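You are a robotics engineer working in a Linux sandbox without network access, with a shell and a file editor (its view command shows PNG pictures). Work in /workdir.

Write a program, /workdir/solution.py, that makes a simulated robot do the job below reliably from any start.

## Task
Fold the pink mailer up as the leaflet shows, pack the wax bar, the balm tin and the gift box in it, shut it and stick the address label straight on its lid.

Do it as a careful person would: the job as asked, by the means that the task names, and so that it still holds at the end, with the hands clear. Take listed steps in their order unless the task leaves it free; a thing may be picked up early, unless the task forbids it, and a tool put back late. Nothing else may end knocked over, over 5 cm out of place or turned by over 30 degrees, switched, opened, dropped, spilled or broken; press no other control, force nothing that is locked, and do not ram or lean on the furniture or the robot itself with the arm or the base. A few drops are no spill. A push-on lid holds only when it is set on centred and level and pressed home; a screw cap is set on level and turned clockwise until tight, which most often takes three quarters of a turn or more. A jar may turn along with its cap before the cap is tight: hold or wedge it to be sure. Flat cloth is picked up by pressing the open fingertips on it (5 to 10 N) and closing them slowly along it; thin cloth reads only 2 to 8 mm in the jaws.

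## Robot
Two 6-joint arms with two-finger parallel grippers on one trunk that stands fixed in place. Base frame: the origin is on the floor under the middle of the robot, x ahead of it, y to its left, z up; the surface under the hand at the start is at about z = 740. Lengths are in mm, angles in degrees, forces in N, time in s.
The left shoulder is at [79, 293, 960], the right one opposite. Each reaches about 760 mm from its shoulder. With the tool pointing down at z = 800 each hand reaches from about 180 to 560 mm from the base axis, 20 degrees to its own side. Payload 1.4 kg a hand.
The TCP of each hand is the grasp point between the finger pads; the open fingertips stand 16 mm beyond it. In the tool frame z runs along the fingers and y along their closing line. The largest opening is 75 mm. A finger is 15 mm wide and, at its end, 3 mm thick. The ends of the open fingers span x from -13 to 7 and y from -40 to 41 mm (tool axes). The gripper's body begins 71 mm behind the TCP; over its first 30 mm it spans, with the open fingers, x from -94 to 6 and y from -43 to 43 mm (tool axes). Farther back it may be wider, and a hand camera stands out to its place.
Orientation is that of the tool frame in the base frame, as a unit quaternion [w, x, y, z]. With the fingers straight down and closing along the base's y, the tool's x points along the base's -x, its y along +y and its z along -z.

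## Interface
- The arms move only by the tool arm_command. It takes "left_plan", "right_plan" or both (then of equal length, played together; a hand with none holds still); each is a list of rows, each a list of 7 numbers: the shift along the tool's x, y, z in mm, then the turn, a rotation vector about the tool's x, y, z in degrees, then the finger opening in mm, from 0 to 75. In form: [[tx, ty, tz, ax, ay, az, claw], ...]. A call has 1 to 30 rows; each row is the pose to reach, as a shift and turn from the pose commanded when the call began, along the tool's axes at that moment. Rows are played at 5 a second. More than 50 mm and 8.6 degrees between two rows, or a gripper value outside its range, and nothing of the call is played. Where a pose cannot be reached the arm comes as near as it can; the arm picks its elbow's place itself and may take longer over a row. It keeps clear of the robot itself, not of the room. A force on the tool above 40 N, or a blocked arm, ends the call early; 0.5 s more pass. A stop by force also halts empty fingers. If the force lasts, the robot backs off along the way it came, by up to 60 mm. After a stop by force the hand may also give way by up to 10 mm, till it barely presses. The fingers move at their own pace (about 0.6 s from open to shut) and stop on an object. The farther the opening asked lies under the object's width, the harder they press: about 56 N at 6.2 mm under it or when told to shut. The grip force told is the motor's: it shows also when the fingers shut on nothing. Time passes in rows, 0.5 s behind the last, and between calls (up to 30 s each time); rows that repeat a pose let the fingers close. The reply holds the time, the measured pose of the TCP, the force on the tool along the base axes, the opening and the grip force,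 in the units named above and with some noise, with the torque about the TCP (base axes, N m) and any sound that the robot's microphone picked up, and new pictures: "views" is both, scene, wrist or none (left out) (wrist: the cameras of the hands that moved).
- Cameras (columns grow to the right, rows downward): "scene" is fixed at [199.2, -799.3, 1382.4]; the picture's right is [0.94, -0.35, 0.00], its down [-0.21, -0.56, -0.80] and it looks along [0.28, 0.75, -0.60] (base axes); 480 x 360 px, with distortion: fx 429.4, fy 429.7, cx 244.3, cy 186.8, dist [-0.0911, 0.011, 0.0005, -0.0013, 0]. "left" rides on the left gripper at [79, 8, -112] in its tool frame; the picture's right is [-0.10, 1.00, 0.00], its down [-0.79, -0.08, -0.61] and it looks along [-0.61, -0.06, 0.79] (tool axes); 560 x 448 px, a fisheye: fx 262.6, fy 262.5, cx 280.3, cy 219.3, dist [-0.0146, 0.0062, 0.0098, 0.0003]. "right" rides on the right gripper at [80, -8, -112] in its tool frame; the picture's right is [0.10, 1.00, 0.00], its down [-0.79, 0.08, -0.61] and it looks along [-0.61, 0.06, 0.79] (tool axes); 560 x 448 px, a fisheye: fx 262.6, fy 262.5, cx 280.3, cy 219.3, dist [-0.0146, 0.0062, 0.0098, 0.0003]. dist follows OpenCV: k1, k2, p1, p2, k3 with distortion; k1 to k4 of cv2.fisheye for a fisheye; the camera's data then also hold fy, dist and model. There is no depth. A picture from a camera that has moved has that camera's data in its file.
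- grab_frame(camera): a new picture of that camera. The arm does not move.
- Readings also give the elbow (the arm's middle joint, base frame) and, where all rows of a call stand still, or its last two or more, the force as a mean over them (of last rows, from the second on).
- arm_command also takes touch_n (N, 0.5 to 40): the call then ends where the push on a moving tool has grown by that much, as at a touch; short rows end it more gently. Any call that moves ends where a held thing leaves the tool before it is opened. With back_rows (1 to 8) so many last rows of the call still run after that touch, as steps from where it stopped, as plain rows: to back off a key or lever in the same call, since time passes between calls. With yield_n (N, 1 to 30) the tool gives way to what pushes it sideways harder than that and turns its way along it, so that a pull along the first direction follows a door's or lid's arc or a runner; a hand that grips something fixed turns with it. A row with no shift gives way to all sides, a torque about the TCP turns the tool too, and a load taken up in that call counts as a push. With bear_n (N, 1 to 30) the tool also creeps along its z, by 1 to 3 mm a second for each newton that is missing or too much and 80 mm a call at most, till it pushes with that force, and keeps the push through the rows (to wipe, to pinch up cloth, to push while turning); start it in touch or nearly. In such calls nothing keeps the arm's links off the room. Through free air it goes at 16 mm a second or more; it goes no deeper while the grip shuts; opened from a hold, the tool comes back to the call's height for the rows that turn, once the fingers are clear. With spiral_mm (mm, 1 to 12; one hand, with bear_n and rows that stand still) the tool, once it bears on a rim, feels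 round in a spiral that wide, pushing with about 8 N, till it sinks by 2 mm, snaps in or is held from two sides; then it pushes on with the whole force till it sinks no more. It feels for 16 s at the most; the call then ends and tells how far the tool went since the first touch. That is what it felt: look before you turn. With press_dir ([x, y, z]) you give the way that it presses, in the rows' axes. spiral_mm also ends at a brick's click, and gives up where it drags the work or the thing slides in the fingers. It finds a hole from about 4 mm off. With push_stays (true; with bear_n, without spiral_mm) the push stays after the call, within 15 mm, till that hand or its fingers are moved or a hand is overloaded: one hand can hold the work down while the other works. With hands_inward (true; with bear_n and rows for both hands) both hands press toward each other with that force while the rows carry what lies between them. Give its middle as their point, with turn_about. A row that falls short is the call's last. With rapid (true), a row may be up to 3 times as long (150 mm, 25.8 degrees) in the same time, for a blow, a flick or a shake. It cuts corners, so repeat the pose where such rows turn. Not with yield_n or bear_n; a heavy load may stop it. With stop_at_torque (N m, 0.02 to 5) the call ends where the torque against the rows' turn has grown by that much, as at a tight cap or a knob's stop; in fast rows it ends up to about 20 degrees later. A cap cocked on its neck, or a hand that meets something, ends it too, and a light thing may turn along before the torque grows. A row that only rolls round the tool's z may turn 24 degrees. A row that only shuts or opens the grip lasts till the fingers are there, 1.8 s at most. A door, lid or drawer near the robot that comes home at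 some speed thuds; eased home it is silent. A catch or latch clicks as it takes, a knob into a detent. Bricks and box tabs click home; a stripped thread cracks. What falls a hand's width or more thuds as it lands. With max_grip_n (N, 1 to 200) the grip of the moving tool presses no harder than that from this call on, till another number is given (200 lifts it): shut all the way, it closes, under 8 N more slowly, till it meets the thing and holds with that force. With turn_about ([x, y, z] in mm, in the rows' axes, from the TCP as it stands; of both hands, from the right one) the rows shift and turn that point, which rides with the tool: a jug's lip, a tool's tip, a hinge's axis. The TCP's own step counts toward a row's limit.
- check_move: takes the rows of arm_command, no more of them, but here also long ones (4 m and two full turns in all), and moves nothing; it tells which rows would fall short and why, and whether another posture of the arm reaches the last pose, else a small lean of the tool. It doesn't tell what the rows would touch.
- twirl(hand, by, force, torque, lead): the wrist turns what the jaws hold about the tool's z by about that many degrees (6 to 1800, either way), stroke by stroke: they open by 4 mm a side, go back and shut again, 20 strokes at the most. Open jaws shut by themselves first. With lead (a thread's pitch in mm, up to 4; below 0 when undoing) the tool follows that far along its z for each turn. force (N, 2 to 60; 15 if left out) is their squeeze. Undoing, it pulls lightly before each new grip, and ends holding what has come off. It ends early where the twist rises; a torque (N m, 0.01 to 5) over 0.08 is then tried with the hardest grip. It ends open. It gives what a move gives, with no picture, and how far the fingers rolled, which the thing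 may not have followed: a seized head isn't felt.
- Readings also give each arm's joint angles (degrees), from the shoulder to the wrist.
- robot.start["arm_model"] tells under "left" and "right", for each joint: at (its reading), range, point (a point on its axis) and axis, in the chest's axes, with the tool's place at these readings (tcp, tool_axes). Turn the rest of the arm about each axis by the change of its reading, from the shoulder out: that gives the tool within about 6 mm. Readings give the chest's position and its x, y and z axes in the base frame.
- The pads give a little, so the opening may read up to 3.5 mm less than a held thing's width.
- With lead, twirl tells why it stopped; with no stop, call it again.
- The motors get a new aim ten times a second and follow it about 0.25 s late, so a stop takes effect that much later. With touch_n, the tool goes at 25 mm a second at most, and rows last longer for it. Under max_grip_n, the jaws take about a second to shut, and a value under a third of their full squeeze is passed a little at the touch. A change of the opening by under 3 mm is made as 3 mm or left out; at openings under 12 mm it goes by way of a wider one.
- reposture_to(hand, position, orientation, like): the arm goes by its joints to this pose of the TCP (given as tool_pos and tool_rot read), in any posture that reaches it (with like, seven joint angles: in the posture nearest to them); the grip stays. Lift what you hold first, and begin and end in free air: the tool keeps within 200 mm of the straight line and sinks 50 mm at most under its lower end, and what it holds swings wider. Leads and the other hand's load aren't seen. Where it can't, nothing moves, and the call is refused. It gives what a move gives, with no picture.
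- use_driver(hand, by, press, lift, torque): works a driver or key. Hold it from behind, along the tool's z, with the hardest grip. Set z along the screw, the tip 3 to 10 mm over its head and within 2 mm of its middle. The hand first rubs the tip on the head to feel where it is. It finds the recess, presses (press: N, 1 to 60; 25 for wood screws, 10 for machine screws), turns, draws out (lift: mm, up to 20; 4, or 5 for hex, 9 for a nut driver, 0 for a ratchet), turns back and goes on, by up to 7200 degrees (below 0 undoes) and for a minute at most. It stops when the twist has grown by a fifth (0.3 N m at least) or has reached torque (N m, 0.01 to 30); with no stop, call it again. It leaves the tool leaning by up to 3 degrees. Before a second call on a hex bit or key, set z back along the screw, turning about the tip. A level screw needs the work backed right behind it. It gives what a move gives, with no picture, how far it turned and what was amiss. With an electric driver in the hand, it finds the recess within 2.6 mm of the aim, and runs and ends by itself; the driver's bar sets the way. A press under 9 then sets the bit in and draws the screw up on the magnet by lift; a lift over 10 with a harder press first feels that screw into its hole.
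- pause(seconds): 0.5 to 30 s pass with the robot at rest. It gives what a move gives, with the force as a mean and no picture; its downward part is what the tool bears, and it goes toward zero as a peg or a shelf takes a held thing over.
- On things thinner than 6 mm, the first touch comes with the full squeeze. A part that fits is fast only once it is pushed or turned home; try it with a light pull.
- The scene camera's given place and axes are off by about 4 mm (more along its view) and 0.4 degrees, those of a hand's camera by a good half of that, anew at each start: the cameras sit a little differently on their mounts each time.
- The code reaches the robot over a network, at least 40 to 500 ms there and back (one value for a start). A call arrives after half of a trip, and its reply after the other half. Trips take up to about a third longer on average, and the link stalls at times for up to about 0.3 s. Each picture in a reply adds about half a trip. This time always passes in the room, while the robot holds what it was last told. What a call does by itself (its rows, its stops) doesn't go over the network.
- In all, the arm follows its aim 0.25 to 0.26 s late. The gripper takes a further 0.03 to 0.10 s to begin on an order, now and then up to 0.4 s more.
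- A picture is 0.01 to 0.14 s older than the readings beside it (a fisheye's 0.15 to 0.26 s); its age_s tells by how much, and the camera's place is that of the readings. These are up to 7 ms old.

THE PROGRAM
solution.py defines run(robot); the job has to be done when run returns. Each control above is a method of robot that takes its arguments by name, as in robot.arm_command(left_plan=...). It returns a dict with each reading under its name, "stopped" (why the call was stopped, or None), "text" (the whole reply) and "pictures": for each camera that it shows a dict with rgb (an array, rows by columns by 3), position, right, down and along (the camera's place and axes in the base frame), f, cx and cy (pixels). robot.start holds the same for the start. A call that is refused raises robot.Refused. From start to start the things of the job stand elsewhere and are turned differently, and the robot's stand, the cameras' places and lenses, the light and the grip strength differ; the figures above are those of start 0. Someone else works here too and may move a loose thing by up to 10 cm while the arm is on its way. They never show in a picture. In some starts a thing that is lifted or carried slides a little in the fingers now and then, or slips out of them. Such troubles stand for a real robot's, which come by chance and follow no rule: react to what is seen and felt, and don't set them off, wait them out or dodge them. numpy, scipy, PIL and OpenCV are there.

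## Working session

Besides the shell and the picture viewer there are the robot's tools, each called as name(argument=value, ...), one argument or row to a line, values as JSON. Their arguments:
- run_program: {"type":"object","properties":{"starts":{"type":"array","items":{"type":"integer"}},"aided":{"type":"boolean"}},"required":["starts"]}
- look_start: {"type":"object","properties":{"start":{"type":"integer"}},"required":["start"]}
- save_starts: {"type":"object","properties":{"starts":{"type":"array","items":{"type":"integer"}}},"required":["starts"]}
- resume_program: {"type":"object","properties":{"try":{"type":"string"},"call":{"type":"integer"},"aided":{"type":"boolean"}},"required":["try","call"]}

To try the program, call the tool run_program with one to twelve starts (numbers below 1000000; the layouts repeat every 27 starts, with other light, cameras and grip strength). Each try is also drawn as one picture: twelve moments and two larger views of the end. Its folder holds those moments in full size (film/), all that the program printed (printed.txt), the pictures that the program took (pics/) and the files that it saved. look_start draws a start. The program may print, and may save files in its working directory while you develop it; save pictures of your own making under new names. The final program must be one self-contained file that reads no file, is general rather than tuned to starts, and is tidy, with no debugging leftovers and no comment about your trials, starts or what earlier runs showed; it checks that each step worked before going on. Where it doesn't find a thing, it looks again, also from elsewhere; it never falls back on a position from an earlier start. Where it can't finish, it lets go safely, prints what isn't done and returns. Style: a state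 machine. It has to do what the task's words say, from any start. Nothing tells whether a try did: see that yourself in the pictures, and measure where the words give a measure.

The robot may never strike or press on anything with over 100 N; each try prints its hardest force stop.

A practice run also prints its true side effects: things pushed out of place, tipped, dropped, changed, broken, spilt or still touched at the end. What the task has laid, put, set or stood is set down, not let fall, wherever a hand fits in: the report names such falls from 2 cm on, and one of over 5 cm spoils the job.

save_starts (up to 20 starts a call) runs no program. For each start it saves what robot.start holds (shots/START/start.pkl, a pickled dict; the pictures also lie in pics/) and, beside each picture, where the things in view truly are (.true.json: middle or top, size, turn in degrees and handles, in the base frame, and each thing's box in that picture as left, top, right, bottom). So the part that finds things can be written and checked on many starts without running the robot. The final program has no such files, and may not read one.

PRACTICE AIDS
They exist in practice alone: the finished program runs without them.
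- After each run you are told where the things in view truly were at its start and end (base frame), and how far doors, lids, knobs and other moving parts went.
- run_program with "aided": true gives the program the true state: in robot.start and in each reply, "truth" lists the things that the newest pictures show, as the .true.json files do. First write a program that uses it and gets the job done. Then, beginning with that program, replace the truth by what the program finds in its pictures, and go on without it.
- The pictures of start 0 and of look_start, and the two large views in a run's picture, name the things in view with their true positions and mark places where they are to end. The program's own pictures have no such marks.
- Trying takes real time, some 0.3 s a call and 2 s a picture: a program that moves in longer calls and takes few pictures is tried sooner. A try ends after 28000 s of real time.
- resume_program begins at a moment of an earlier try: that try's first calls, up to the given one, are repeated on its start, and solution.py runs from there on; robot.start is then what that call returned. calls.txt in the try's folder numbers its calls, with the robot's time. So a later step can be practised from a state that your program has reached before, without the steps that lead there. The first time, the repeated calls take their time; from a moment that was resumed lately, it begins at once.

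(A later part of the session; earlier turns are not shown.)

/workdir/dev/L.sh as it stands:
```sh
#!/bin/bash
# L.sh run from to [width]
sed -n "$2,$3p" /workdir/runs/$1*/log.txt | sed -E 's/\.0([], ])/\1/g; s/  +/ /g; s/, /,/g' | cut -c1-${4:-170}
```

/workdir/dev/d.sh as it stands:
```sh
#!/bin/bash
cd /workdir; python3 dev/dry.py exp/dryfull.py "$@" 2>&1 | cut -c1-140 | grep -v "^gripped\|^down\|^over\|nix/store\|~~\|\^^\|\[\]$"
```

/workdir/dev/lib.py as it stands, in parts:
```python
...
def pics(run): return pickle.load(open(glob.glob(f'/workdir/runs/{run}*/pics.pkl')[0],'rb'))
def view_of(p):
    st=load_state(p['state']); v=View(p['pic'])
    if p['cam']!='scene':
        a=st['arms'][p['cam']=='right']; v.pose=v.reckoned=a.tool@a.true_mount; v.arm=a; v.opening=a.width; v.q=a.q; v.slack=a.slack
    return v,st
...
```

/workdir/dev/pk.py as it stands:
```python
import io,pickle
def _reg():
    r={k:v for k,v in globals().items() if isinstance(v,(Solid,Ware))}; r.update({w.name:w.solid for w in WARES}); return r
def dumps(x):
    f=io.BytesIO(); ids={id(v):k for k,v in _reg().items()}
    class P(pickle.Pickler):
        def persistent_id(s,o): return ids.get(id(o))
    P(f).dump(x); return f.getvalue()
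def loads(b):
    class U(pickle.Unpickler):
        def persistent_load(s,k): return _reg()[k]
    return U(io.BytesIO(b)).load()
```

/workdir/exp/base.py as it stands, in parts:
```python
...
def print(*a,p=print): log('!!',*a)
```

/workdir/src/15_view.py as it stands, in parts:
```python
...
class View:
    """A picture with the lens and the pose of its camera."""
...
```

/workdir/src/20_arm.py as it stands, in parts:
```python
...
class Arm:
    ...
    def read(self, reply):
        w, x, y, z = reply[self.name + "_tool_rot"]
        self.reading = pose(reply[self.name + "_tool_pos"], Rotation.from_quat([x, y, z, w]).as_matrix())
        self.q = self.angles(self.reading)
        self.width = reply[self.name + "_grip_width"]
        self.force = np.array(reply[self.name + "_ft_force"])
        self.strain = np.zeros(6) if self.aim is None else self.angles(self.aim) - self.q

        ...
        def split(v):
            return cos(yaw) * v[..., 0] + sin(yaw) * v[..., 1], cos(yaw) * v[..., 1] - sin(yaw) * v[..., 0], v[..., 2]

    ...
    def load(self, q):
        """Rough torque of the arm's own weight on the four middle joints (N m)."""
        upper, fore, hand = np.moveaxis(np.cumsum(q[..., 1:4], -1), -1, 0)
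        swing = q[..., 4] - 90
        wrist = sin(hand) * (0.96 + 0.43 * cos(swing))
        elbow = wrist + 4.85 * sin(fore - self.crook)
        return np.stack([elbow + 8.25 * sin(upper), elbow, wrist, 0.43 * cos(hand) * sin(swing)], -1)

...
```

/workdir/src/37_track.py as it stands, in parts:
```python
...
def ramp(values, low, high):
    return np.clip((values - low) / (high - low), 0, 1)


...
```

View /workdir/v/a.png

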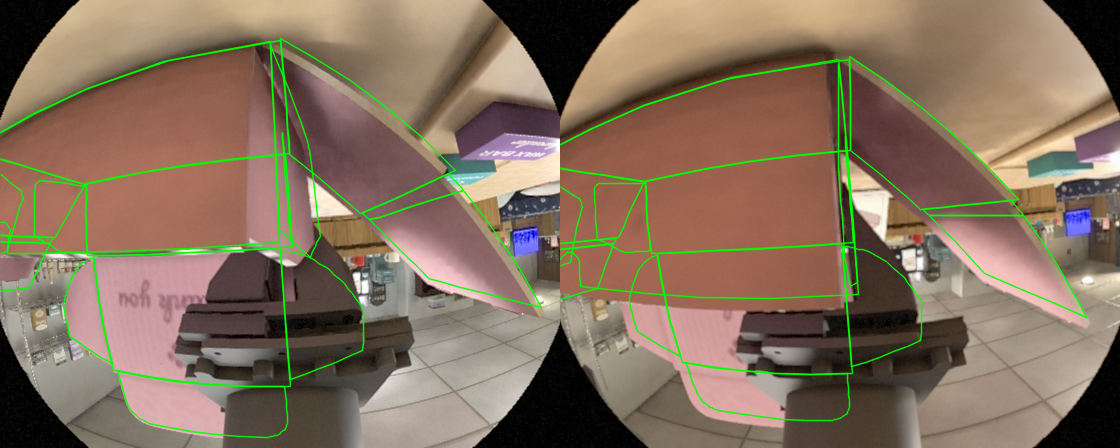

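```bash
cd /workdir && cat > dev/t65.py <<'E'
exec(open('/workdir/dev/lib.py').read())
for run,n in (('113_start2',261),('113_start9',223)):
    p=[p for p in pics(run) if p['n']==n][0]; v,st=view_of(p)
    for y,x in ((130,120),(200,200),(110,220),(30,400),(40,100)):
        r,g,b=v.rgb[y-3:y+4,x-3:x+4].reshape(-1,3).mean(0); print(round(r),round(g),round(b),round((r+b-2*g)/(r+g+b+30),3),round((b-g)/(r+10),3),end=' | ')
    print()
# share of table-like pixels that are reddish but not card, in start pictures
for f in sorted(glob.glob('/workdir/shots/*/start.pkl'),key=lambda s:int(s.split('/')[-2]))[:40]:
    s=pickle.load(open(f,'rb')); o=[]
    for c in ('left','right'):
        red,green,blue=np.moveaxis(cv2.GaussianBlur(View(s['pictures'][c]).rgb,(0,0),.7),-1,0)
        a=ramp((red+blue-2*green)/(red+green+blue+30),.03,.08)*ramp(red-blue,0,10)*ramp(red,40,60); b=ramp((blue-green)/(red+10),-.14,-.08)
        o.append(round(100*float((a*(1-b)).mean()),1))
    print(f.split('/')[-2],o,end='; ')
E
python3 dev/t65.py; dev/L.sh 113_start4 128 147; echo; dev/L.sh 113_start6 100 134; echo;  dev/L.sh 113_start8 96 114
```

```text
111 56 40 0.165 -0.131 | 125 63 46 0.169 -0.129 | 105 53 37 0.166 -0.133 | 125 98 69 -0.01 -0.22 | 144 115 79 -0.02 -0.236 | 
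99 46 30 0.181 -0.145 | 114 53 36 0.186 -0.139 | 96 45 29 0.178 -0.149 | 99 73 48 0.009 -0.224 | 160 118 76 -0.003 -0.251 | 
0 [0.7, 0.8]; 1 [0.2, 1.2]; 2 [0.6, 0.5]; 3 [0.5, 1.2]; 4 [0.2, 0.9]; 5 [0.2, 1.4]; 6 [0.3, 1.6]; 7 [0.2, 1.0]; 8 [0.4, 1.1]; 9 [0.4, 2.2]; 10 [0.7, 1.4]; 11 [1.0, 1.2]; 12 [0.5, 1.0]; 13 [0.4, 0.9]; 14 [0.2, 1.3]; 15 [1.5, 1.3]; 16 [0.2, 0.2]; 17 [0.6, 1.1]; 18 [0.3, 1.0]; 19 [1.2, 1.1]; == mark packing2 335 t 776.9
 at gift (205,255,4) 0.98 1 [ 4.9 -1.8 0. 0.3] 0
 at gift (201,255,5) 0.98 1 [ 1.5 -2.5 0.8 0.1] 0
[342] gripped | l (192,255,11) (0,0,-1) F(1,0,1) w51
[344] seen (415,-95,1) [ 0.7 0.2 -0.2] sh0.98 
 (0,0,0) [(-21,'joint',6,8),(-8,'plate','tuck',4),(-4,'finger 1','tuck',4)]
 (0,0,80) [(-21,'joint',6,20),(-9,'gift box','lid',10),(-5,'gift box','left wing',8)]
!! Trouble while packing: there is no room for the left hand.
[345] seen (416,-95,1) [ 1. 0.5 -0.1] sh0.98 
== mark packing2+ 345 t 795.1
[346] seen (415,-95,1) [ 0.8 0.3 -0.2] sh0.98 
 (0,0,0) [(-20,'joint',6,8),(-8,'plate','tuck',4),(-4,'finger 1','tuck',4)]
 (0,0,80) [(-20,'joint',6,20),(-9,'gift box','lid',10),(-4,'gift box','left wing',8)]
!! Trouble while packing: there is no room for the left hand.
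[347] seen (415,-95,1) [ 0.8 0.3 -0.2] sh0.98 
== mark packing2++ 347 t 795.1
[348] seen (415,-95,1) [ 0.9 0.3 -0.2] sh0.98 
 (0,0,0) [(-21,'joint',6,8),(-8,'plate','tuck',4),(-4,'finger 1','tuck',4)]
 (0,0,80) [(-21,'joint',6,20),(-9,'gift box','lid',10),(-4,'gift box','left wing',8)]
!! Trouble while packing: there is no room for the left hand.

[277] ('heaved',89) front=87.7 RBE=83 | r (-28,-87,39) (-3,3,3) F(-2,0,6) w2
[283] seen (412,-10,2) [-3.3 -2.7 -0.6] sh0.99 front=81/82
[287] shut front=81.4 RFE=85 RO=4 | r (10,-87,2) (-5,3,-4) F(1,1,9) w2
[288] firm | r (9,-83,0) (-6,7,-6) F(2,2,11) w2
[294] seen (415,-8,2) [ 0.5 -0.6 0.2] sh0.86 RFE=94/85 RO=26/4
== mark leaning_the_lid_back 294 t 721.7
[296] bent [414,-10,741] 2 0 lid=-54 | l (125,46,116) (0,1,-2) F(-4,1,2) w0
[298] leaning lid=-30 | l (52,44,151) (-1,-1,0) F(2,-1,0) w0
[301] seen (415,-7,2) [-0.3 0.2 0.1] sh0.99 lid=-33 LFE=89 RFE=94/84 RO=-0/4
== mark rolling_the_left_wall 301 t 742.9
[305] upright [414,-10,742] 2 0 LO=90 LT=7 LI=6 | l (29,92,116) (-2,-1,0) F(-1,2,1) w20
[306] rolled [414,-10,741] 2 0 LFE=90 LT=65 LI=79 | l (31,76,35) (-1,-1,0) F(-1,0,2) w42
[308] squared LT=78 LI=74 | l (31,75,17) (-3,-1,-3) F(0,-1,27) w38
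[312] pinched [414,-11,741] 1 0 front=82 LT=69 LI=111 | l (34,88,23) (0,-1,3) F(-1,-1,4) w8
[314] 14 LI=102 | l (34,82,23) (0,-7,3) F(-1,-1,19) w16
[317] pinched [417,-9,743] 2 1 front=80.8 LI=111 RBE=86 | l (36,90,24) (2,1,4) F(-1,1,1) w8 r (13,-96,7) (8,-9,4) F(1,-2,-2) w2
[319] 20 [417,-7,743] 1 1 LI=102 RO=6 | l (36,87,23) (2,-2,3) F(0,-1,23) w16 r (13,-92,7) (8,-6,4) F(0,-1,-3) w2
[321] pinched [418,-8,743] 1 1 LI=111 RFE=87 | l (38,90,25) (4,1,5) F(0,1,2) w9
[323] 26 [418,-7,743] 1 1 LT=72 LI=101 RBE=88 RO=9 | l (36,87,19) (2,-2,-1) F(3,-3,25) w16
!! Trouble while rolling the left wall: the tabs do not click home.
[330] seen (431,-18,6) [ 8. -21.3 2.9] sh0.96 front=77/81 back=93/88 lid=-28 LFE=56 LT=87/43 LI=2/65 RO=-0/14
== mark rolling_the_left_wall+ 330 t 803.9
[332] upright [423,-19,746] -2 2 front=83.3 back=86.7 LFE=135 LO=74 LT=28 LI=85 RFE=92 RBE=92 RO=14 | l (35,77,60) (4,4,3) F(-2,4,5) w65 r (-8,-87,11) (8,-13,8) F(1,-2,-5
[333] rolled [425,-19,748] -4 5 front=88.2 back=82.5 LFE=143 LO=80 LI=82 | l (62,77,71) (31,0,36) F(-1,3,9) w42
[335] squared [425,-19,748] -4 6 front=89.2 back=87.1 LO=82 | l (69,75,63) (35,-1,43) F(-2,4,29) w39
[339] pinched [426,-19,748] -3 5 front=87.9 back=81.4 LFE=90 LO=90 LT=47 LI=65 | l (78,79,76) (44,-10,56) F(3,0,8) w0 r (-5,-87,12) (12,-13,9) F(0,-2,-2) w2
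!! Trouble while rolling the left wall: the left wall is not between the fingers.
[346] seen (447,-16,1) [ 18.6 -15.8 1.4] sh0.97 front=61/82 back=96/86 lid=-42 LT=84/30 LI=2/65 RFE=82/90 RO=-0/14
== mark rolling_the_left_wall++ 346 t 843.2
[348] upright [426,-11,748] -3 6 back=80.8 LFE=125 LBE=87 LO=73 LT=33 LI=80 | l (34,80,58) (3,7,0) F(-1,3,4) w66 r (-13,-83,14) (13,-6,10) F(1,-2,-4) w2
[349] rolled [433,-22,753] -6 8 front=97 back=86.4 LFE=146 LO=85 LT=-20 LI=128 RFE=95 RBE=96 | l (46,54,63) (15,-24,28) F(-7,7,9) w59 r (-12,-89,13) (14,-12,10) F(5,-6,-6
[351] squared [437,-34,749] -7 7 back=85.9 LT=-15 LI=123 | l (49,40,52) (15,-36,32) F(-7,6,31) w60 r (-9,-101,13) (18,-23,10) F(6,-5,-9) w3
[355] pinched [437,-25,749] -7 7 front=96.3 back=85.4 LO=87 RFE=93 RBE=94 | l (52,51,58) (18,-38,38) F(-2,0,7) w60 r (-8,-94,15) (19,-16,11) F(3,-2,-4) w2
!! Trouble while rolling the left wall: the left wall is not between the fingers.
!! Not done: rolling the left wall,and the steps after it.

[258] bent back=88.5 lid=-55 | l (128,45,118) (2,0,0) F(-3,1,2) w0
[260] leaning lid=-30 | l (53,44,155) (-1,-1,3) F(2,-1,0) w0
[263] seen (414,-10,2) [1.6 0.4 0.2] sh0.99 lid=-31
== mark rolling_the_left_wall 263 t 636.9
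[267] upright LBE=90 LO=90 LT=8 LI=7 | l (30,91,117) (-2,-2,1) F(-2,2,1) w18
[268] rolled LFE=89 LT=98 LI=41 | l (31,75,36) (0,-3,1) F(-1,0,2) w42
[270] squared LI=53 | l (33,78,20) (-1,2,0) F(1,1,28) w38
[274] pinched LT=75 LI=106 | l (34,90,24) (0,1,4) F(1,-1,-1) w9
 ! 275 heard: click,click
[276] 14 front=87.7 LT=90 LI=90 | l (34,87,24) (0,-2,4) F(-4,2,20) w16
[285] seen (413,-11,2) [-0.2 -1.3 0.1] sh0.98 LO=90/90 LT=90/90 LI=90/90 RBE=79
== mark rolling_the_right_wall 285 t 684.8
 (0,0,0) [(-18,'plate','feeder',10),(-17,'finger -1','feeder',10),(8,'camera','label',4)]
 (0,0,80) [(-31,'tip -1','feeder',12),(-30,'finger -1','feeder',15),(-18,'plate','feeder',17)]
!! Trouble while rolling the right wall: there is no room for the right hand.
[287] seen (414,-11,2) [ 0.4 -0.8 -0.2] sh0.98 
== mark rolling_the_right_wall+ 287 t 684.8
 (0,0,0) [(-18,'plate','feeder',10),(-17,'finger -1','feeder',10),(9,'camera','label',4)]
 (0,0,80) [(-31,'tip -1','feeder',12),(-29,'finger -1','feeder',15),(-18,'plate','feeder',17)]
```

```bash
cd /workdir && dev/L.sh 113_start7 176 209 150; cat src/80_close.py src/70_pack.py
```

```text
 ware balm (-6,56,12) 0
 ware gift (-6,-43,12) 0
[434] ('steer',[0.1,-1.1,0.1],[0.2,1.1,-0.3]) [425,-19,741] 3 0 LW=141 RW=144 | l (37,35,136) (-2,1,0) F(-2,2,1) w34 r (40,-34,137) (1,0,1) F(-1,-1,1)
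[435] ('steer',[0.3,-1.4,0],[0.1,1.1,-0.4]) [425,-20,741] 3 0 LW=146 RW=151 | l (41,30,136) (-1,-1,0) F(-4,2,0) w30 r (44,-30,136) (2,1,0) F(-2,0,0) w
[436] squeezed [426,-21,742] 3 0 RW=153 | r (44,-30,136) (3,1,0) F(-2,-1,0) w28
[441] seen (428,-21,2) [-0.1 0.9 0.1] sh0.98 LW=88/87 RW=93/90
== mark creasing_the_tuck_flap 441 t 1176.2
[447] seen (428,-19,2) [ 0.4 2.2 -0.3] sh0.98 RW=88/90
[452] turned [428,-21,741] 2 0 back=85.4 lid=-38 tuck=122 LW=86 RW=90 | l (-23,85,54) (3,-2,-1) F(1,-2,9) w9 r (98,-34,155) (-2,1,2) F(-4,-1,2) w2
[456] tuck back=90.4 tuck=71 | r (-18,-62,203) (1,0,-2) F(2,0,-1) w40
[459] seen (430,-21,1) [ 1.6 0. -0.4] sh0.97 lid=-3/-5 tuck=72
== mark tucking_the_flap_in 459 t 1231.1
[465] seen (428,-20,2) [-0.7 0.7 -0.1] sh0.97 
[467] ('steer',[0,0,0]) lid=-5 LT=89 | l (-23,150,174) (0,0,-1) F(1,0,0) w75 r (59,-8,205) (-1,2,4) F(4,1,1) w63
[468] ('steer',[0.1,-0.1,-0.4]) | r (60,-8,197) (0,2,4) F(4,0,0) w63
[469] ('steer',[0.2,-0.1,-1.5]) lid=2 tuck=80 | r (57,-11,181) (3,-1,-1) F(-3,-1,1) w63
[470] ('steer',[-0,-0.1,-2]) tuck=92 | r (43,-10,171) (-2,0,0) F(-4,0,1) w56
[471] ('steer',[0.3,0,-2.7]) lid=5 tuck=107 | r (36,-9,161) (0,1,-1) F(-4,-1,2) w45
[472] ('steer',[0.6,-0.1,-2.9]) lid=12 tuck=116 | r (25,-9,149) (-1,1,-2) F(-2,0,4) w42
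[473] ('steer',[1.3,-0.3,-2.8]) lid=16 | r (20,-9,144) (2,1,5) F(2,1,3) w46
[475] seen (428,-19,2) [-0.6 1.4 0. ] sh0.99 lid=17/16 tuck=119/116
[476] lower lid=45 tuck=120 | r (-11,-12,113) (0,-1,1) F(0,0,4) w46
[478] seen (426,-19,2) [-2.2 1.4 -0.1] sh0.98 lid=45/45
[479] lower [432,-21,741] 2 0 back=90.8 lid=69 LW=89 | r (-19,-12,83) (3,-2,-1) F(0,0,5) w46
 ware wax (6,8,12) 0
[481] seen (432,-21,2) [-0.5 0.4 0.4] sh0.99 lid=70/69
[482] home [430,-22,741] 1 0 front=89 back=91.2 lid=77 tuck=100 | r (-18,-8,84) (24,2,4) F(1,0,9) w74
[484] shut | r (-18,-8,84) (25,2,4) F(-1,0,11) w74
[489] seen (430,-23,1) [-1.8 -0.3 -0. ] sh0.94 lid=78/75 tuck=100
== mark pressing_the_lid_shut 489 t 1313.8
[493] shut [431,-22,741] 1 0 back=90.3 | r (-26,-8,90) (2,-2,19) F(-3,-5,24) w0
[498] seen (430,-22,1) [-1.3 0.5 -0.1] sh0.96 
!! Trouble while pressing the lid shut: the lid stands at 80 degrees.
[500] seen (430,-22,1) [-1.3 0.6 -0.1] sh0.96 


# ---------------------------------------------------------------- shutting the lid

WINGS = ["left wing", "right wing"]
TUCKED = 118        # the fold at which the fingers keep hold of the ridge of lid and tuck flap


class Closer(Packer):

    def riding(self, name, upright, reference, **angles):
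        """Carry a hand's pose along with a panel, from the reference folds to others."""
        before = panel_poses(pose(), {"back": 90, **reference})[name]
        return panel_poses(self.box, {**self.angles, **angles})[name] @ inverse(before) @ upright

    def crease_tuck(self, arm, peak=122):
        """Take the tuck flap between the fingers, turn it forward, and push the lid back under it."""
        def stop(slant, angle, askew=0, opening=0, lid=self.angles["lid"]):
            upright = hand_pose((HALF_DEPTH, arm.side * 35, 205), -arm.side * 90, slant)
            upright = turn(-Y, askew, (HALF_DEPTH, 0, 222)) @ upright
            return Stop(self.riding("tuck", upright, {}, tuck=angle, lid=lid), opening, angles={"tuck": angle, "lid": lid})

        def way(slant):
            first = stop(slant, tuck, askew, 46)
            return [Stop(first.tool @ shift(z=-45), 46), first, stop(slant, tuck, askew, 24),
                    stop(slant, tuck + askew / 2, askew / 2, 14), stop(slant, tuck + askew, 0, 5),
                    *[stop(slant, angle, lid=lid) for angle, lid in ((55, -5), (75, -10), (95, -22), (peak, 80 - peak))]]

        tuck = self.angles.get("tuck", 0)
        askew = max(43 - tuck, 0)
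        slant, = self.roomiest(arm, way, (30, 20, 40, 10))
        stops = way(slant)
        self.reach(arm, stops[0].tool, 46)
        self.move(arm, *stops[1:3], stride=10)
        self.move(arm, *stops[3:], stride=4, twist=4, max_grip_n=45)
        self.call("pause", seconds=3)
        self.note('turned')
        self.move(arm, *[stop(slant, angle, lid=lid) for angle, lid in ((100, -24), (78, -4), (66, 9), (68, 2))], stride=5)
        self.angles.update(lid=-2, tuck=71)
        self.let_go(arm, 40, 55)
        self.note('tuck')

    def turn_wings(self, peak=114):
        """Take both wings by their faces, draw the lid upright by them, and turn them in one after the other."""
        def stop(arm, wing, lid, askew=0, opening=0):
            name = arm.name + " wing"
            upright = hand_pose((HALF_DEPTH - 38, arm.side * LID_HALF_WIDTH, 138), 0, 54)
            upright = turn(arm.side * Z, askew, (HALF_DEPTH - 50, arm.side * LID_HALF_WIDTH, 0)) @ upright
            return Stop(self.riding(name, upright, {name: 90}, lid=lid, **{name: wing}), opening, -2 * Z * (lid > 0),
                        {name: wing, "lid": lid})

        def both(*rows, **options):
            self.together({arm: [stop(arm, *row) for row in rows] for arm in self.arms}, **options)

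        lid, rest = self.angles["lid"], springs_back_to(peak)
        for arm in self.arms:
            self.reach(arm, stop(arm, 0, lid, 40).tool @ shift(z=-40), 44)
        both((0, lid, 40, 44), (0, lid, 40, 20), stride=10)
        self.note('astride')
        both((18, lid, 22, 12), (36, lid, 6, 5), (45, lid), (45, 0), (45, 10), stride=4, twist=4, max_grip_n=25)
        for arm, idle in zip(self.arms, (45, rest)):
            self.together({arm: [stop(arm, wing, 10) for wing in (65, 80, 97, *[peak] * 15, 97, 80, rest)],
                           self.other(arm): [stop(self.other(arm), idle, 10)] * 21}, stride=4, twist=4)
            self.note('turned')
        both((rest, 0), stride=6)
        self.angles.update(dict.fromkeys(WINGS, rest), lid=0)
        self.together({arm: [Stop(arm.goal, 24)] * 3 + [arm.goal @ shift(z=-45)] for arm in self.arms})

    def squeeze_wings(self, peaks):
        """Push each wing over with one finger and squeeze it toward the lid, which the other finger backs.

        The fingers end beyond the wing's edge, so that their opening alone sets its angle.
        """
        def stop(arm, wing, radius, spare, force=0.0):
            ahead = min(radius, WING) * sin(wing) - CARD / 2 * cos(wing) + max(spare - 6, 0)
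            opening, aside = ahead + CARD / 2 + min(spare, 6), LID_HALF_WIDTH + radius * cos(wing) + CARD / 2 * sin(wing)
            upright = hand_pose((HALF_DEPTH - ahead + opening / 2, arm.side * aside, 142), -arm.side * 90, 72, 0, TOE)
            return Stop(self.riding("lid", upright, {}), opening, self.along(0, -arm.side * force, 0),
                        {arm.name + " wing": wing, "lid": self.angles["lid"]})

        firsts = {arm: stop(arm, min(self.angles[arm.name + " wing"], 80), 42, 6) for arm in self.arms}
        for arm, first in firsts.items():
            self.reach(arm, first.tool @ shift(z=-35), first.opening)
        self.together({arm: [first, stop(arm, 90, 42, 6, 2), stop(arm, 110, 45, 3, 2)] for arm, first in firsts.items()}, stride=4)
        self.steer({arm: [stop(arm, *row, 2) for row in ((124, 51, 2), (134, 58, 1), (peak - 7, 62, 0), (peak, 61, 0))]
                    for arm, peak in peaks.items()}, max_grip_n=25)
        self.call("pause", seconds=4)
        self.note('squeezed')
        self.together({arm: [stop(arm, 140, 66, 16), stop(arm, 120, 70, 20), stop(arm, 90, 56, 14),
                             stop(arm, 90, 56, 14).tool @ shift(z=-50)] for arm in self.arms}, stride=5)
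        self.angles.update(dict.fromkeys(WINGS, 88))

    def lid_force(self, point, lid, lid_effort, tuck_effort):
        """The force at a point on the tuck flap that bends the creases of both lid and tuck."""
        levers = [np.cross(self.along(0, -1, 0), point - self.on_panel("lid", lid, radius, 0)[0]) for radius in (0, LID_DEPTH)]
        return np.linalg.pinv(levers) @ [lid_effort, tuck_effort] * CREASE_TORQUE * 2 * LID_HALF_WIDTH

    def take_wall(self, arm):
        """Hold the mailer down by the front end of a side wall, clear of the lid's flaps."""
        grasp = self.hand((-24, arm.side * 89.8, 55), 0, 54)
        self.reach(arm, pose(self.along(-10, 0, 45)) @ grasp, 36)
        self.move(arm, grasp, stride=8)
        self.grip(arm, 0, max_grip_n=45)
        self.holds(arm, "wall", 6, 12)
        self.press(arm, -9 * Z)

    def pinch_ridge(self, arm):
        """Slide the fingers over the ridge: one pushes the tuck flap under the lid, which the other backs."""
        def stop(lean, pitch, part, spare, forward):
            angle, tilt = tuck + part * (TUCKED - tuck), lid + forward * max(18 - lid, 0)
            lean += 18 * (part - 1) - max(lid - 18 * part, 0)
            opening = min((39 * sin(angle) + CARD / 2 + spare) / cos(lean + tilt), 74)
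            point = self.on_panel("tuck", angle, 39, arm.side * 14, lid=tilt)[0]
            attitude = turn(Y, lean) @ hand_pose((0, 0, 0), -arm.side * 90, pitch, 0, HEEL - arm.side * opening / 2 * Y)
            return Stop(pose(point, self.box[:3, :3]) @ attitude, opening,
                        part * self.lid_force(point, tilt, 0.45, 0.55), {"lid": tilt, "tuck": angle})

        def way(lean, pitch):
            return [stop(lean, pitch, *row) for row in (
                (0, 24, 0), (0.25, 22, 0.08), (0.5, 14, 0.18), (0.75, 2, 0.3), (0.9, 0, 0.6), (1, 0, 1))]

        lid, tuck = self.angles["lid"], self.angles["tuck"]
        stops = way(*self.roomiest(arm, way, (22, 17, 12), (46, 42, 50)))
        self.reach(arm, shift(z=30) @ stops[0].tool, stops[0].opening)
        self.steer({arm: [Stop(shift(z=8) @ stops[0].tool), *stops]}, max_grip_n=25)
        self.angles.update(stops[-1].angles)

    def with_lid(self, tool, lid, *push, opening=None):
        """The stop of a hand that rides with the lid to another angle."""
        hinge, _, onward = self.on_panel("lid", lid, 0, 0)
        return Stop(turn(self.along(0, -1, 0), lid - self.angles["lid"], hinge + CARD / 2 * onward) @ tool, opening,
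                    self.along(*push), {"lid": lid})

    def lower_ridge(self, arm):
        """Bring the pinched flap down behind the front wall, by sight."""
        for _ in range(10):
            expected = self.angles["lid"]
            self.track(["lid", "tuck"])
            lid, tuck = self.angles["lid"], self.angles["tuck"]
            if tuck < 96 or lid < expected - 18:
                break
            if lid > 63:
                return
            if tuck < 110 and lid < 57:
                self.grip(arm, max(arm.opening - 3, 33))
            else:
                self.move(arm, *[self.with_lid(arm.goal, angle, 2, 0, -4.2) for angle in steps(lid, 45 if lid < 35 else 67, 8)],
                          stride=3, twist=2)
                self.angles["lid"] = 45 if lid < 35 else 65
            self.note('lower')
        raise Trouble("the tuck flap does not come along with the fingers")

    def push_home(self, arm):
        """Draw one finger up off the flap while the other pushes the lid shut."""
        def stop(part, spread, lid, ahead, down):
            opening = min(arm.opening + spread, 74)
            result = self.with_lid(pose(fingertip), lid, ahead, 0, -down, opening=opening)
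            axes = (turn(self.along(0, 1, 0), part * (lean + 12)) @ arm.goal)[:3, :3]
            result.tool = pose(result.tool[:3, 3], axes) @ pose(-HEEL - arm.side * opening / 2 * Y)
            return result

        fingertip = apply(arm.tool, HEEL + arm.side * arm.width / 2 * Y)
        lean, lid = arm.side * np.degrees(np.arcsin(arm.goal[2, 1])), self.angles["lid"]
        self.move(arm, stop(0.2, 9, lid + 1, 0, 4), stop(0.45, 22, lid + 2, -1.5, 4), stop(0.7, 30, lid + 5, -2, 4.5),
                  stop(1, 30, 80, -2, 5), stop(1, 30, 90, -1, 8), stride=3, twist=2)
        self.note('home')
        self.bear_on_lid(arm)

    def bear_on_lid(self, arm):
        """Keep the lid down until its crease has set."""
        self.press(arm, -10 * Z)
        self.call("pause", seconds=4)
        self.note('shut')
        self.angles.update(lid=90, tuck=89)
        self.unpin(arm, rise=70)

    def press_lid(self, arm):
        attitude = hand_pose((0, 0, 0), -arm.side * 60, 30, 0, HEEL)
        stops = [self.pushing("lid", angle, 88, arm.side * 10, attitude, 0, 0, effort)
                 for angle, effort in ((self.angles["lid"] - 8, 0), (76, 1), (83, 1.5), (90, 2))]
        self.reach(arm, shift(z=20) @ stops[0].tool, 0)
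        self.move(arm, *stops, stride=4)
        self.bear_on_lid(arm)


# ---------------------------------------------------------------- packing

class Packer(Folder):

    def lean_lid(self, arm, peak=-55):
        """Bend the upright lid back, out of the wrist's way."""
        def stop(angle, effort):
            attitude = hand_pose((0, 0, 0), -arm.side * 25, 55)
            point, _, onward = self.on_panel("lid", angle, 85, arm.side * 45)
            return Stop(pose(point + (CARD + 4) * onward, self.box[:3, :3]) @ attitude, 0, -effort * onward, {"lid": angle})

        self.reach(arm, stop(18, 0).tool, 0)
        self.move(arm, stop(2, 0), *[stop(angle, 3) for angle in steps(0, peak, 12)], stride=10)
        self.note('bent')
        self.call("pause", seconds=3)
        self.move(arm, *[stop(angle, 0) for angle in steps(peak, 0, 15)], stride=12)
        self.angles["lid"] = -springs_back_to(-peak)
        self.note('leaning')

    def pick(self, arm, ware):
        hold = hand_pose((-ware.short, 0, 4 + 7 * sin(ware.pitch)), 0, ware.pitch)

        def way(spare, angle):
            tool = self.wares[ware] @ turn(Z, angle) @ hold
            return [Stop(shift(z=rise) @ tool, ware.size[1] + spare) for rise in (90, 35, 0)]

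        self.things.pop("tray", None)
        del self.things[ware.name]
        yaw = heading(self.wares[ware])
        angles = sorted(range(0, 360, ware.symmetry), key=lambda angle: abs(wrap(yaw + angle + arm.side * 20)))
        spare, angle = self.roomiest(arm, way, (21, 10), angles, least=2 - 2 * self.attempt)
        above, hover, grasp = way(spare, angle)
        self.reach(arm, above.tool, above.opening)
        self.move(arm, hover)
        if not self.locate([self.sight(arm)], ware):
            raise Trouble(f"the {ware.name} has gone")
        angle += ware.symmetry * round(wrap(yaw - heading(self.wares[ware])) / ware.symmetry)
        if np.abs(difference(grasp.tool, way(spare, angle)[2].tool)).max() > 20:
            raise Trouble(f"the {ware.name} has been moved")
        self.move(arm, *way(spare, angle)[1:], stride=8)
        self.grip(arm, 0, max_grip_n=20)
        self.note('gripped')
        if abs(arm.width - ware.size[1] + 1) > 4:
            raise Trouble(f"the fingers missed the {ware.name}")
        arm.held = {ware.name: (self.things.pop(ware.name)[0], inverse(hold))}
        self.move(arm, shift(z=90) @ arm.goal, stride=12)

    def check_load(self, arm, ware):
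        """Make sure that the ware is still between the fingers, and see how far it has slid."""
        if arm.width < ware.size[1] - 10:
            raise Slipped(f"the {ware.name} has slipped out")
        held = arm.held[ware.name][1]
        at, share = fit_outline([self.sight(arm)], ware.colour, ware.coloured, arm.tool @ held, (5, 1, 2, 0, 4, 0))
        self.located(ware, at, difference(arm.tool @ held, at), share)
        if share > 0.3:
            slide = difference(arm.tool @ held, at)[:3] * (1, 0, 1)
            arm.held[ware.name] = ware.solid, held @ pose(slide - np.clip(slide / 2, -2, 2))

    def put(self, arm, ware):
        """Lower a ware along the side wall, clear of its neighbour, then close up to that."""
        def tool(rise, aside=0.0):
            x, y = ware.place
            return self.box @ on_table(x, y + aside * np.sign(y), ware.yaw, CARD + rise) @ inverse(arm.held[ware.name][1])

        self.reach(arm, tool(90))
        self.track()
        self.check_load(arm, ware)
        self.move(arm, tool(80), tool(50), stride=12)
        for aside in (9, 14):
            self.move(arm, tool(28, aside), stride=6)
            self.move(arm, tool(5, aside), stride=4)
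            self.note('lowered')
            if arm.tool[2, 3] < arm.goal[2, 3] + 6:
                break
        else:
            self.move(arm, tool(50), tool(90), stride=12)
            raise Trouble(f"the {ware.name} does not get down to the floor")
        self.move(arm, tool(3, 1), Stop(tool(0, 1), push=-2 * Z), stride=3)
        self.note('down')
        self.wares[ware] = arm.tool @ arm.held.pop(ware.name)[1]
        self.grip(arm, ware.size[1] + 4)
        self.move(arm, shift(z=20) @ arm.goal, shift(z=85) @ arm.goal, stride=8)

    def count_contents(self, arm):
        """Look into the mailer, and note which wares lie in it clear of the lid's flaps."""
        self.reach(arm, self.reachable(arm, self.hand((0, arm.side * 22, 115), -arm.side * 90, -3)), 75)
        sights, self.packed = [self.sight(arm)], set()
        for ware in WARES:
            if self.locate(sights, ware):
                x, y, _ = apply(inverse(self.box) @ self.wares[ware], ware.coloured).T
                if x.min() > -46 and x.max() < 60 and np.abs(y).max() < 84:
                    self.packed.add(ware)
                    del self.things[ware.name]
```

```bash
cd /workdir && grep -n "ware \|^ *at \|mark\|carried" runs/113_start7/log.txt | sed -n '/mark packing/,$p' | sed -E 's/\.0([], ])/\1/g; s/  +/ /g; s/, /,/g' | cut -c1-100 | head -48; sed -n 1,40p src/38_wares.py
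```

```text
124:== mark packing0 341 t 904.2
125: at wax (113,272,4) 0.91 1 [ 4.4 -0.9 0. 0.3] 0
126: at wax (109,272,5) 0.99 0.99 [-0.5 -0.7 1.1 0.2] 0
130: at wax (8,3,98) [-3.9 0.6 7.1 -0. 0.7 0. ] 0.7 [-2.9 -1. 2.6 0.1] 1
132: ware wax (11,1,14) 1
134: at wax (11,1,4) 0.9 1 [-0.6 -1.2 0.9 0.1] 0
135:== mark packing1 365 t 962.8
136: at balm (23,266,4) 0.87 1 [ 0.5 -0.3 0.5 -0. ] 0
137: at balm (24,266,4) 0.85 1 [ 1.3 -0.5 0.7 -0. ] 0
141: at balm (2,50,93) [ 0.9 0.2 2. 0. -0.2 -0. ] 0.81 [ 0.3 -2. -0.5 -0. ] 1
143: ware balm (5,59,17) 1
145: ware balm (2,52,13) 0
146: at wax (10,2,4) 0.89 1 [-1.2 -0.4 1. -0.7] 0
147: at balm (1,53,4) 0.65 1 [-0.8 0. 1.2 -0. ] 0
148:== mark packing2 388 t 1013.8
149: at gift (200,280,4) 0.98 1 [ 3.1 -0.7 0. 0.5] 0
150: at gift (197,281,5) 0.95 0.92 [-0. 0.1 0.7 0.2] 0
154: at gift (4,-52,95) [ 3.6 -0.7 2.9 0. -2.3 -0. ] 0.58 [-1.5 -3.7 -2.5 0.6] 0
156: ware gift (1,-53,19) 0
158: ware wax (11,5,12) 0
159: ware gift (0,-43,12) 0
160: at wax (10,4,4) 0.89 0.96 [-1.3 -0.5 1.2 -0. ] 0
161: at balm (1,53,4) 0.65 1 [-1.1 -0.6 1.2 -0. ] 0
162: at gift (1,-48,4) 0.98 0.95 [-0.7 -4.6 1. -0.7] 0
163:== mark folding_the_wings 411 t 1067.5
168: ware balm (-3,56,12) 0
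169: ware gift (-3,-43,12) 0
171: ware wax (8,5,12) 0
173:== mark squaring_the_wings 428 t 1131.6
176: ware balm (-6,56,12) 0
177: ware gift (-6,-43,12) 0
182:== mark creasing_the_tuck_flap 441 t 1176.2
187:== mark tucking_the_flap_in 459 t 1231.1
200: ware wax (6,8,12) 0
205:== mark pressing_the_lid_shut 489 t 1313.8
210:== mark pressing_the_lid_shut+ 500 t 1341.8
215:== mark pressing_the_lid_shut++ 511 t 1369.8
217: ware balm (-4,59,13) 3
221:== mark None 520 t 1397.5
222:== mark end 520 t 1397.5


# ---------------------------------------------------------------- the wares and the label
# A ware's frame lies under its middle. That of the label lies at its middle,
# with x running from its free end into the feeder.

TRAY_Z, FEEDER_Z = TABLE_Z + 4, TABLE_Z + 75
LABEL_HALF = np.array([45.0, 30.0, 0.0])
LABEL_CORNERS = LABEL_HALF * [(1, 1, 0), (1, -1, 0), (-1, -1, 0), (-1, 1, 0)]
LABEL = block((-45, 45), (-30, 30), (-4, 1))
FEEDER = block((-21, 97), (-60, 60), (-75, -1))
STAND = Solid([(x, y, z) for x, z in ((0, 0), (110, 260), (180, 0)) for y in (-300, 300)], 100.0)
TRAY = block((-140, 140), (-65, 65), (0, 9))
CONTENTS = block((-40, 44), (-80, 80), (CARD, 22))


class Ware:
    """A thing to pack. The fingers close along its y; place and yaw are given in the mailer's frame."""

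    def __init__(self, name, hues, size, symmetry, pitch, short, place, yaw):
        self.name, self.hues, self.size, self.symmetry = name, hues, np.array(size, float), symmetry
        self.pitch, self.short, self.place, self.yaw = pitch, short, place, yaw
        self.solid = block(*np.outer(size[:2], (-0.5, 0.5)), (0, size[2]))
        self.round = symmetry < 90
        disc = np.array([(22.5 * cos(a), 22.5 * sin(a), size[2]) for a in range(0, 360, 15)])
        rounding = np.sign(self.solid.corners - self.solid.middle) * (1.5, 1.5, 1)
        self.coloured = disc if self.round else self.solid.corners - rounding

    def colour(self, view):
        """How much each pixel looks like this ware, with its lettering filled in."""
        hue, saturation, value = np.moveaxis(cv2.cvtColor(cv2.GaussianBlur(view.rgb, (0, 0), 0.7), cv2.COLOR_RGB2HSV), -1, 0)
        low, high = self.hues
        return filled(ramp(np.minimum(hue - low, high - hue), -4, 4) * ramp(saturation * value / (value + 20), 0.12, 0.3), 15)


WAX = Ware("wax bar", (245, 310), (75, 45, 18), 180, 25, 2, (12, 0), 0)
TIN = Ware("balm tin", (100, 160), (52, 52, 19), 10, 10, 2, (3, 48.5), -90)
GIFT = Ware("gift box", (156, 210), (52, 52, 18), 90, 23, 9, (3, -48.5), -90)
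WARES = [WAX, TIN, GIFT]
```

```bash
cd /workdir && dev/L.sh 113_start7 163 175 130; for r in 102 108 110 111_start6 112 113_start4; do echo "$r: $(grep -h "ware \|mark \(folding_the_w\|squaring\|creasing\|tucking\)" runs/$r*/log.txt | sed -E 's/\.0([], ),])/\1/g; s/  +/ /g; s/, /,/g; s/ware //; s/== mark (....).*/|\1/' | tr -d '\n' | tail -c 420)"; done; grep -n "ware" dev/devlib.py exp/base.py | head
```

```text
== mark folding_the_wings 411 t 1067.5
[414] seen (417,-9,0) [-0.2 0.2 0.1] sh0.98 
 place [420. -10. 0. 18. 18.]
[417] astride [418,-9,742] 0 0 lid=-33 LW=-2 | l (100,123,117) (-1,0,-6) F(-1,0,0) w21 r (100,-122,119) (-1,1,-4) F(0,-1,1) w20
[420] turned [421,-5,741] -1 0 front=89.4 back=91.1 lid=9 LW=59 RW=43 | l (13,108,126) (0,6,-6) F(2,0,0) w2 r (14,-110,129) (-3,-1
 ware balm (-3,56,12) 0
 ware gift (-3,-43,12) 0
[422] turned [422,-7,742] 0 0 LW=56 RW=57 | l (11,108,125) (-2,5,-6) F(1,-1,0) w2 r (11,-105,128) (-2,-2,-3) F(1,1,2) w2
 ware wax (8,5,12) 0
[428] seen (426,-7,0) [0.1 0.3 0.2] sh0.97 lid=1 LW=57/57 RW=58/57
== mark squaring_the_wings 428 t 1131.6
[432] ('steer',[0,-2,0],[-0,2,0]) [426,-12,741] 0 0 back=90.6 lid=-0 LW=119 RW=128 | l (34,54,138) (-1,-2,2) F(2,2,-1) w48 r (33,-
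[433] ('steer',[0.1,-1.6,-0.1],[0.1,1.5,-0.1]) [426,-15,741] 1 0 LW=130 RW=132 | l (34,42,135) (-1,-2,-1) F(-1,1,0) w44 r (34,-42,
102:  wax (9,1,15) 1 wax (9,2,12) 0 balm (1,57,17) 0 balm (-1,50,13) 0 gift (1,-55,17) 0 gift (1,-45,12) 0|fold balm (-5,54,13) 0 wax (7,5,12) 0 gift (-2,-44,12) 0|squa gift (-5,-44,12) 0|crea|tuck balm (-8,54,12) 0 balm (-5,54,12) 0 gift (-2,-45,12) 0
108:  wax (5,4,12) 0 balm (-8,54,12) 0 gift (-4,-44,12) 0 wax (6,4,12) 0 balm (-7,54,12) 0 gift (-4,-45,12) 0 wax (6,4,12) 0 balm (-7,54,12) 0 gift (-4,-45,12) 0
110:  wax (6,4,12) 0 balm (-7,54,12) 0 gift (-4,-45,12) 0 wax (8,-23,12) 0 balm (13,28,12) 0 gift (-19,-65,12) 0
111_start6: 
112: 
113_start4:  wax (12,2,13) 1 balm (3,58,17) 1 balm (0,52,13) 0
dev/devlib.py:95:    def show_wares(j):
dev/devlib.py:107:                if np.abs(p[:2]).max()<80 and p[2]<30 and np.abs(p-_LAST.get(w.name,999)).max()>2.5: _LAST[w.name]=p; log('      ware',w.name[:4],I(p),t['tilt'])
```

```bash
cd /workdir && for r in runs/113_start{4,6,7,8} runs/111_start* runs/102*; do echo "$(basename $r): $(grep -v '^ ' $r/log.txt | sed -n '1,/mark packing0/p' | grep -o "front=[0-9./]*\|mark [slr][teo][a-z]*\|click home" | sed 's/front=//; s/mark /|/' | tr '\n' ' ' | cut -c1-200)"; done; cat dev/dd.sh; sed -n 1,60p exp/base.py
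```

```text
113_start4: 7.7 139.2 82/84 71.2 72/71 70.2 69.4 |standing 70.1 88.3 84/85 84.9 |leaning |rolling 85.4 86.0 87.7 |rolling 88.9 
113_start6: 7.5 136.0 78/79 70.7 70/70 70.2 64.0 66/66 66.1 66.7 68.0 |standing 66.5 87.7 81/82 81.4 |leaning |rolling 82.0 80.8 click home 77/81 |rolling 83.3 88.2 89.2 87.9 61/82 |rolling 97.0 96.3 
113_start7: 7.7 139.7 86/86 85.2 74.3 74/74 73.9 75.0 69/69 69.6 70.1 70.7 |standing 89.4 87/86 86.0 |leaning 82/86 |rolling 84.3 84.9 86.0 80.8 82.4 87/88 |rolling 87.7 88.3 88.9 
113_start8: 7.3 141.2 87/85 75.0 74/74 74.0 69.4 69/70 70.1 70.8 |standing 88.3 88/86 86.0 |leaning |rolling 87.7 |rolling |rolling |rolling 
111_start1: 6.7 140.0 85/85 74.1 73/73 73.1 69.9 68/69 68.8 69.5 70.1 |standing 88.3 86/86 85.4 |leaning |rolling 86.0 87.7 |rolling 86.8 88.3 |rolling 90.3 90.8 91/90 |rolling 90.4 91.8 90.6 
111_start2: 
111_start3: 7.3 140.1 88/85 75.1 75/74 74.2 74.7 68/69 68.8 69.3 
111_start4: 7.8 139.3 75/84 71.2 71/71 70.6 67.3 68.8 69.5 70.1 |standing 88.3 84/84 84.3 |leaning |rolling 84.9 85.4 86.0 87.7 |rolling 88.9 
111_start5: 7.2 139.4 88/86 77.0 76/75 75.2 72.4 68/69 68.8 69.3 70.1 |standing 88.9 84/86 86.0 |leaning |rolling 87.7 |rolling 82/89 |rolling 88.9 89.4 click home 89/89 |rolling click home 
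111_start6: 
102_start0: 89.1 90 89.5 
#!/bin/bash
/workdir/dev/d.sh "$@" | grep -v "^astride" | sed -E 's/ +/ /g; s/\. /,/g; s/\.\]/]/; s/ place //' | tr -d '\n' | sed 's/=====/\n/g'
class Job(Aided,Machine):
    TRIES=3
    def reached(j,state):
        j.state=state and state.__name__; mark(j,str(j.state)+(str(len(j.packed)) if j.state=='packing' else ''))
    def tracked(j,fit):
        r=j.robot; seen={}; fresh=set(); an=dict(fit.angles); e=''
        for p in r.pics[-len(fit.sights):]:
            seen.update({k:t for n,t in p['truth'].items() for k in [NAMES.get(n[12:])] if k in p['fresh']}); fresh|=set(p['fresh'])
        an.update({k:r.ang[k] for k in fresh})
        if len(seen)>2:
            B=true_box(seen,an)
            if not hasattr(j,'gauge'): j.gauge=j.box@inverse(B)
            e=difference(j.gauge@B,fit.box)[[0,1,5]]
        last=_LAST.setdefault('fit',{})
        ks=[k for k in PANELS if k in an and (abs(fit.angles.get(k,0)-an[k])>4 and k not in j.locked or abs(fit.angles.get(k,0)-last.get(k,0))>4)]; last.update({k:fit.angles.get(k,0) for k in ks})
        log(f'[{r.n}] seen',I([*fit.box[:2,3],heading(fit.box)]),e,f'sh{fit.share():.2f}',' '.join(f'{short(k)}={fit.angles.get(k,0):.0f}'+(f'/{an[k]:.0f}' if k in fresh else '') for k in ks))
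    def located(j,w,at,m,share):
        t=j.robot.truth.get(w.name if w else 'address label'); e=''
        if t and hasattr(j,'gauge'): e=np.r_[apply(at,(0,0,w.size[2]/2 if w else 0))-apply(j.gauge,t['centre']),wrap(heading(at)-heading(j.gauge)-t['yaw'],90)*(not(w and w.round))],t['tilt']
        log('    at',w.name[:4] if w else 'label',I(apply(inverse(j.box),at[:3,3])),m,share,*e)
def print(*a,p=print): log('!!',*a)
```

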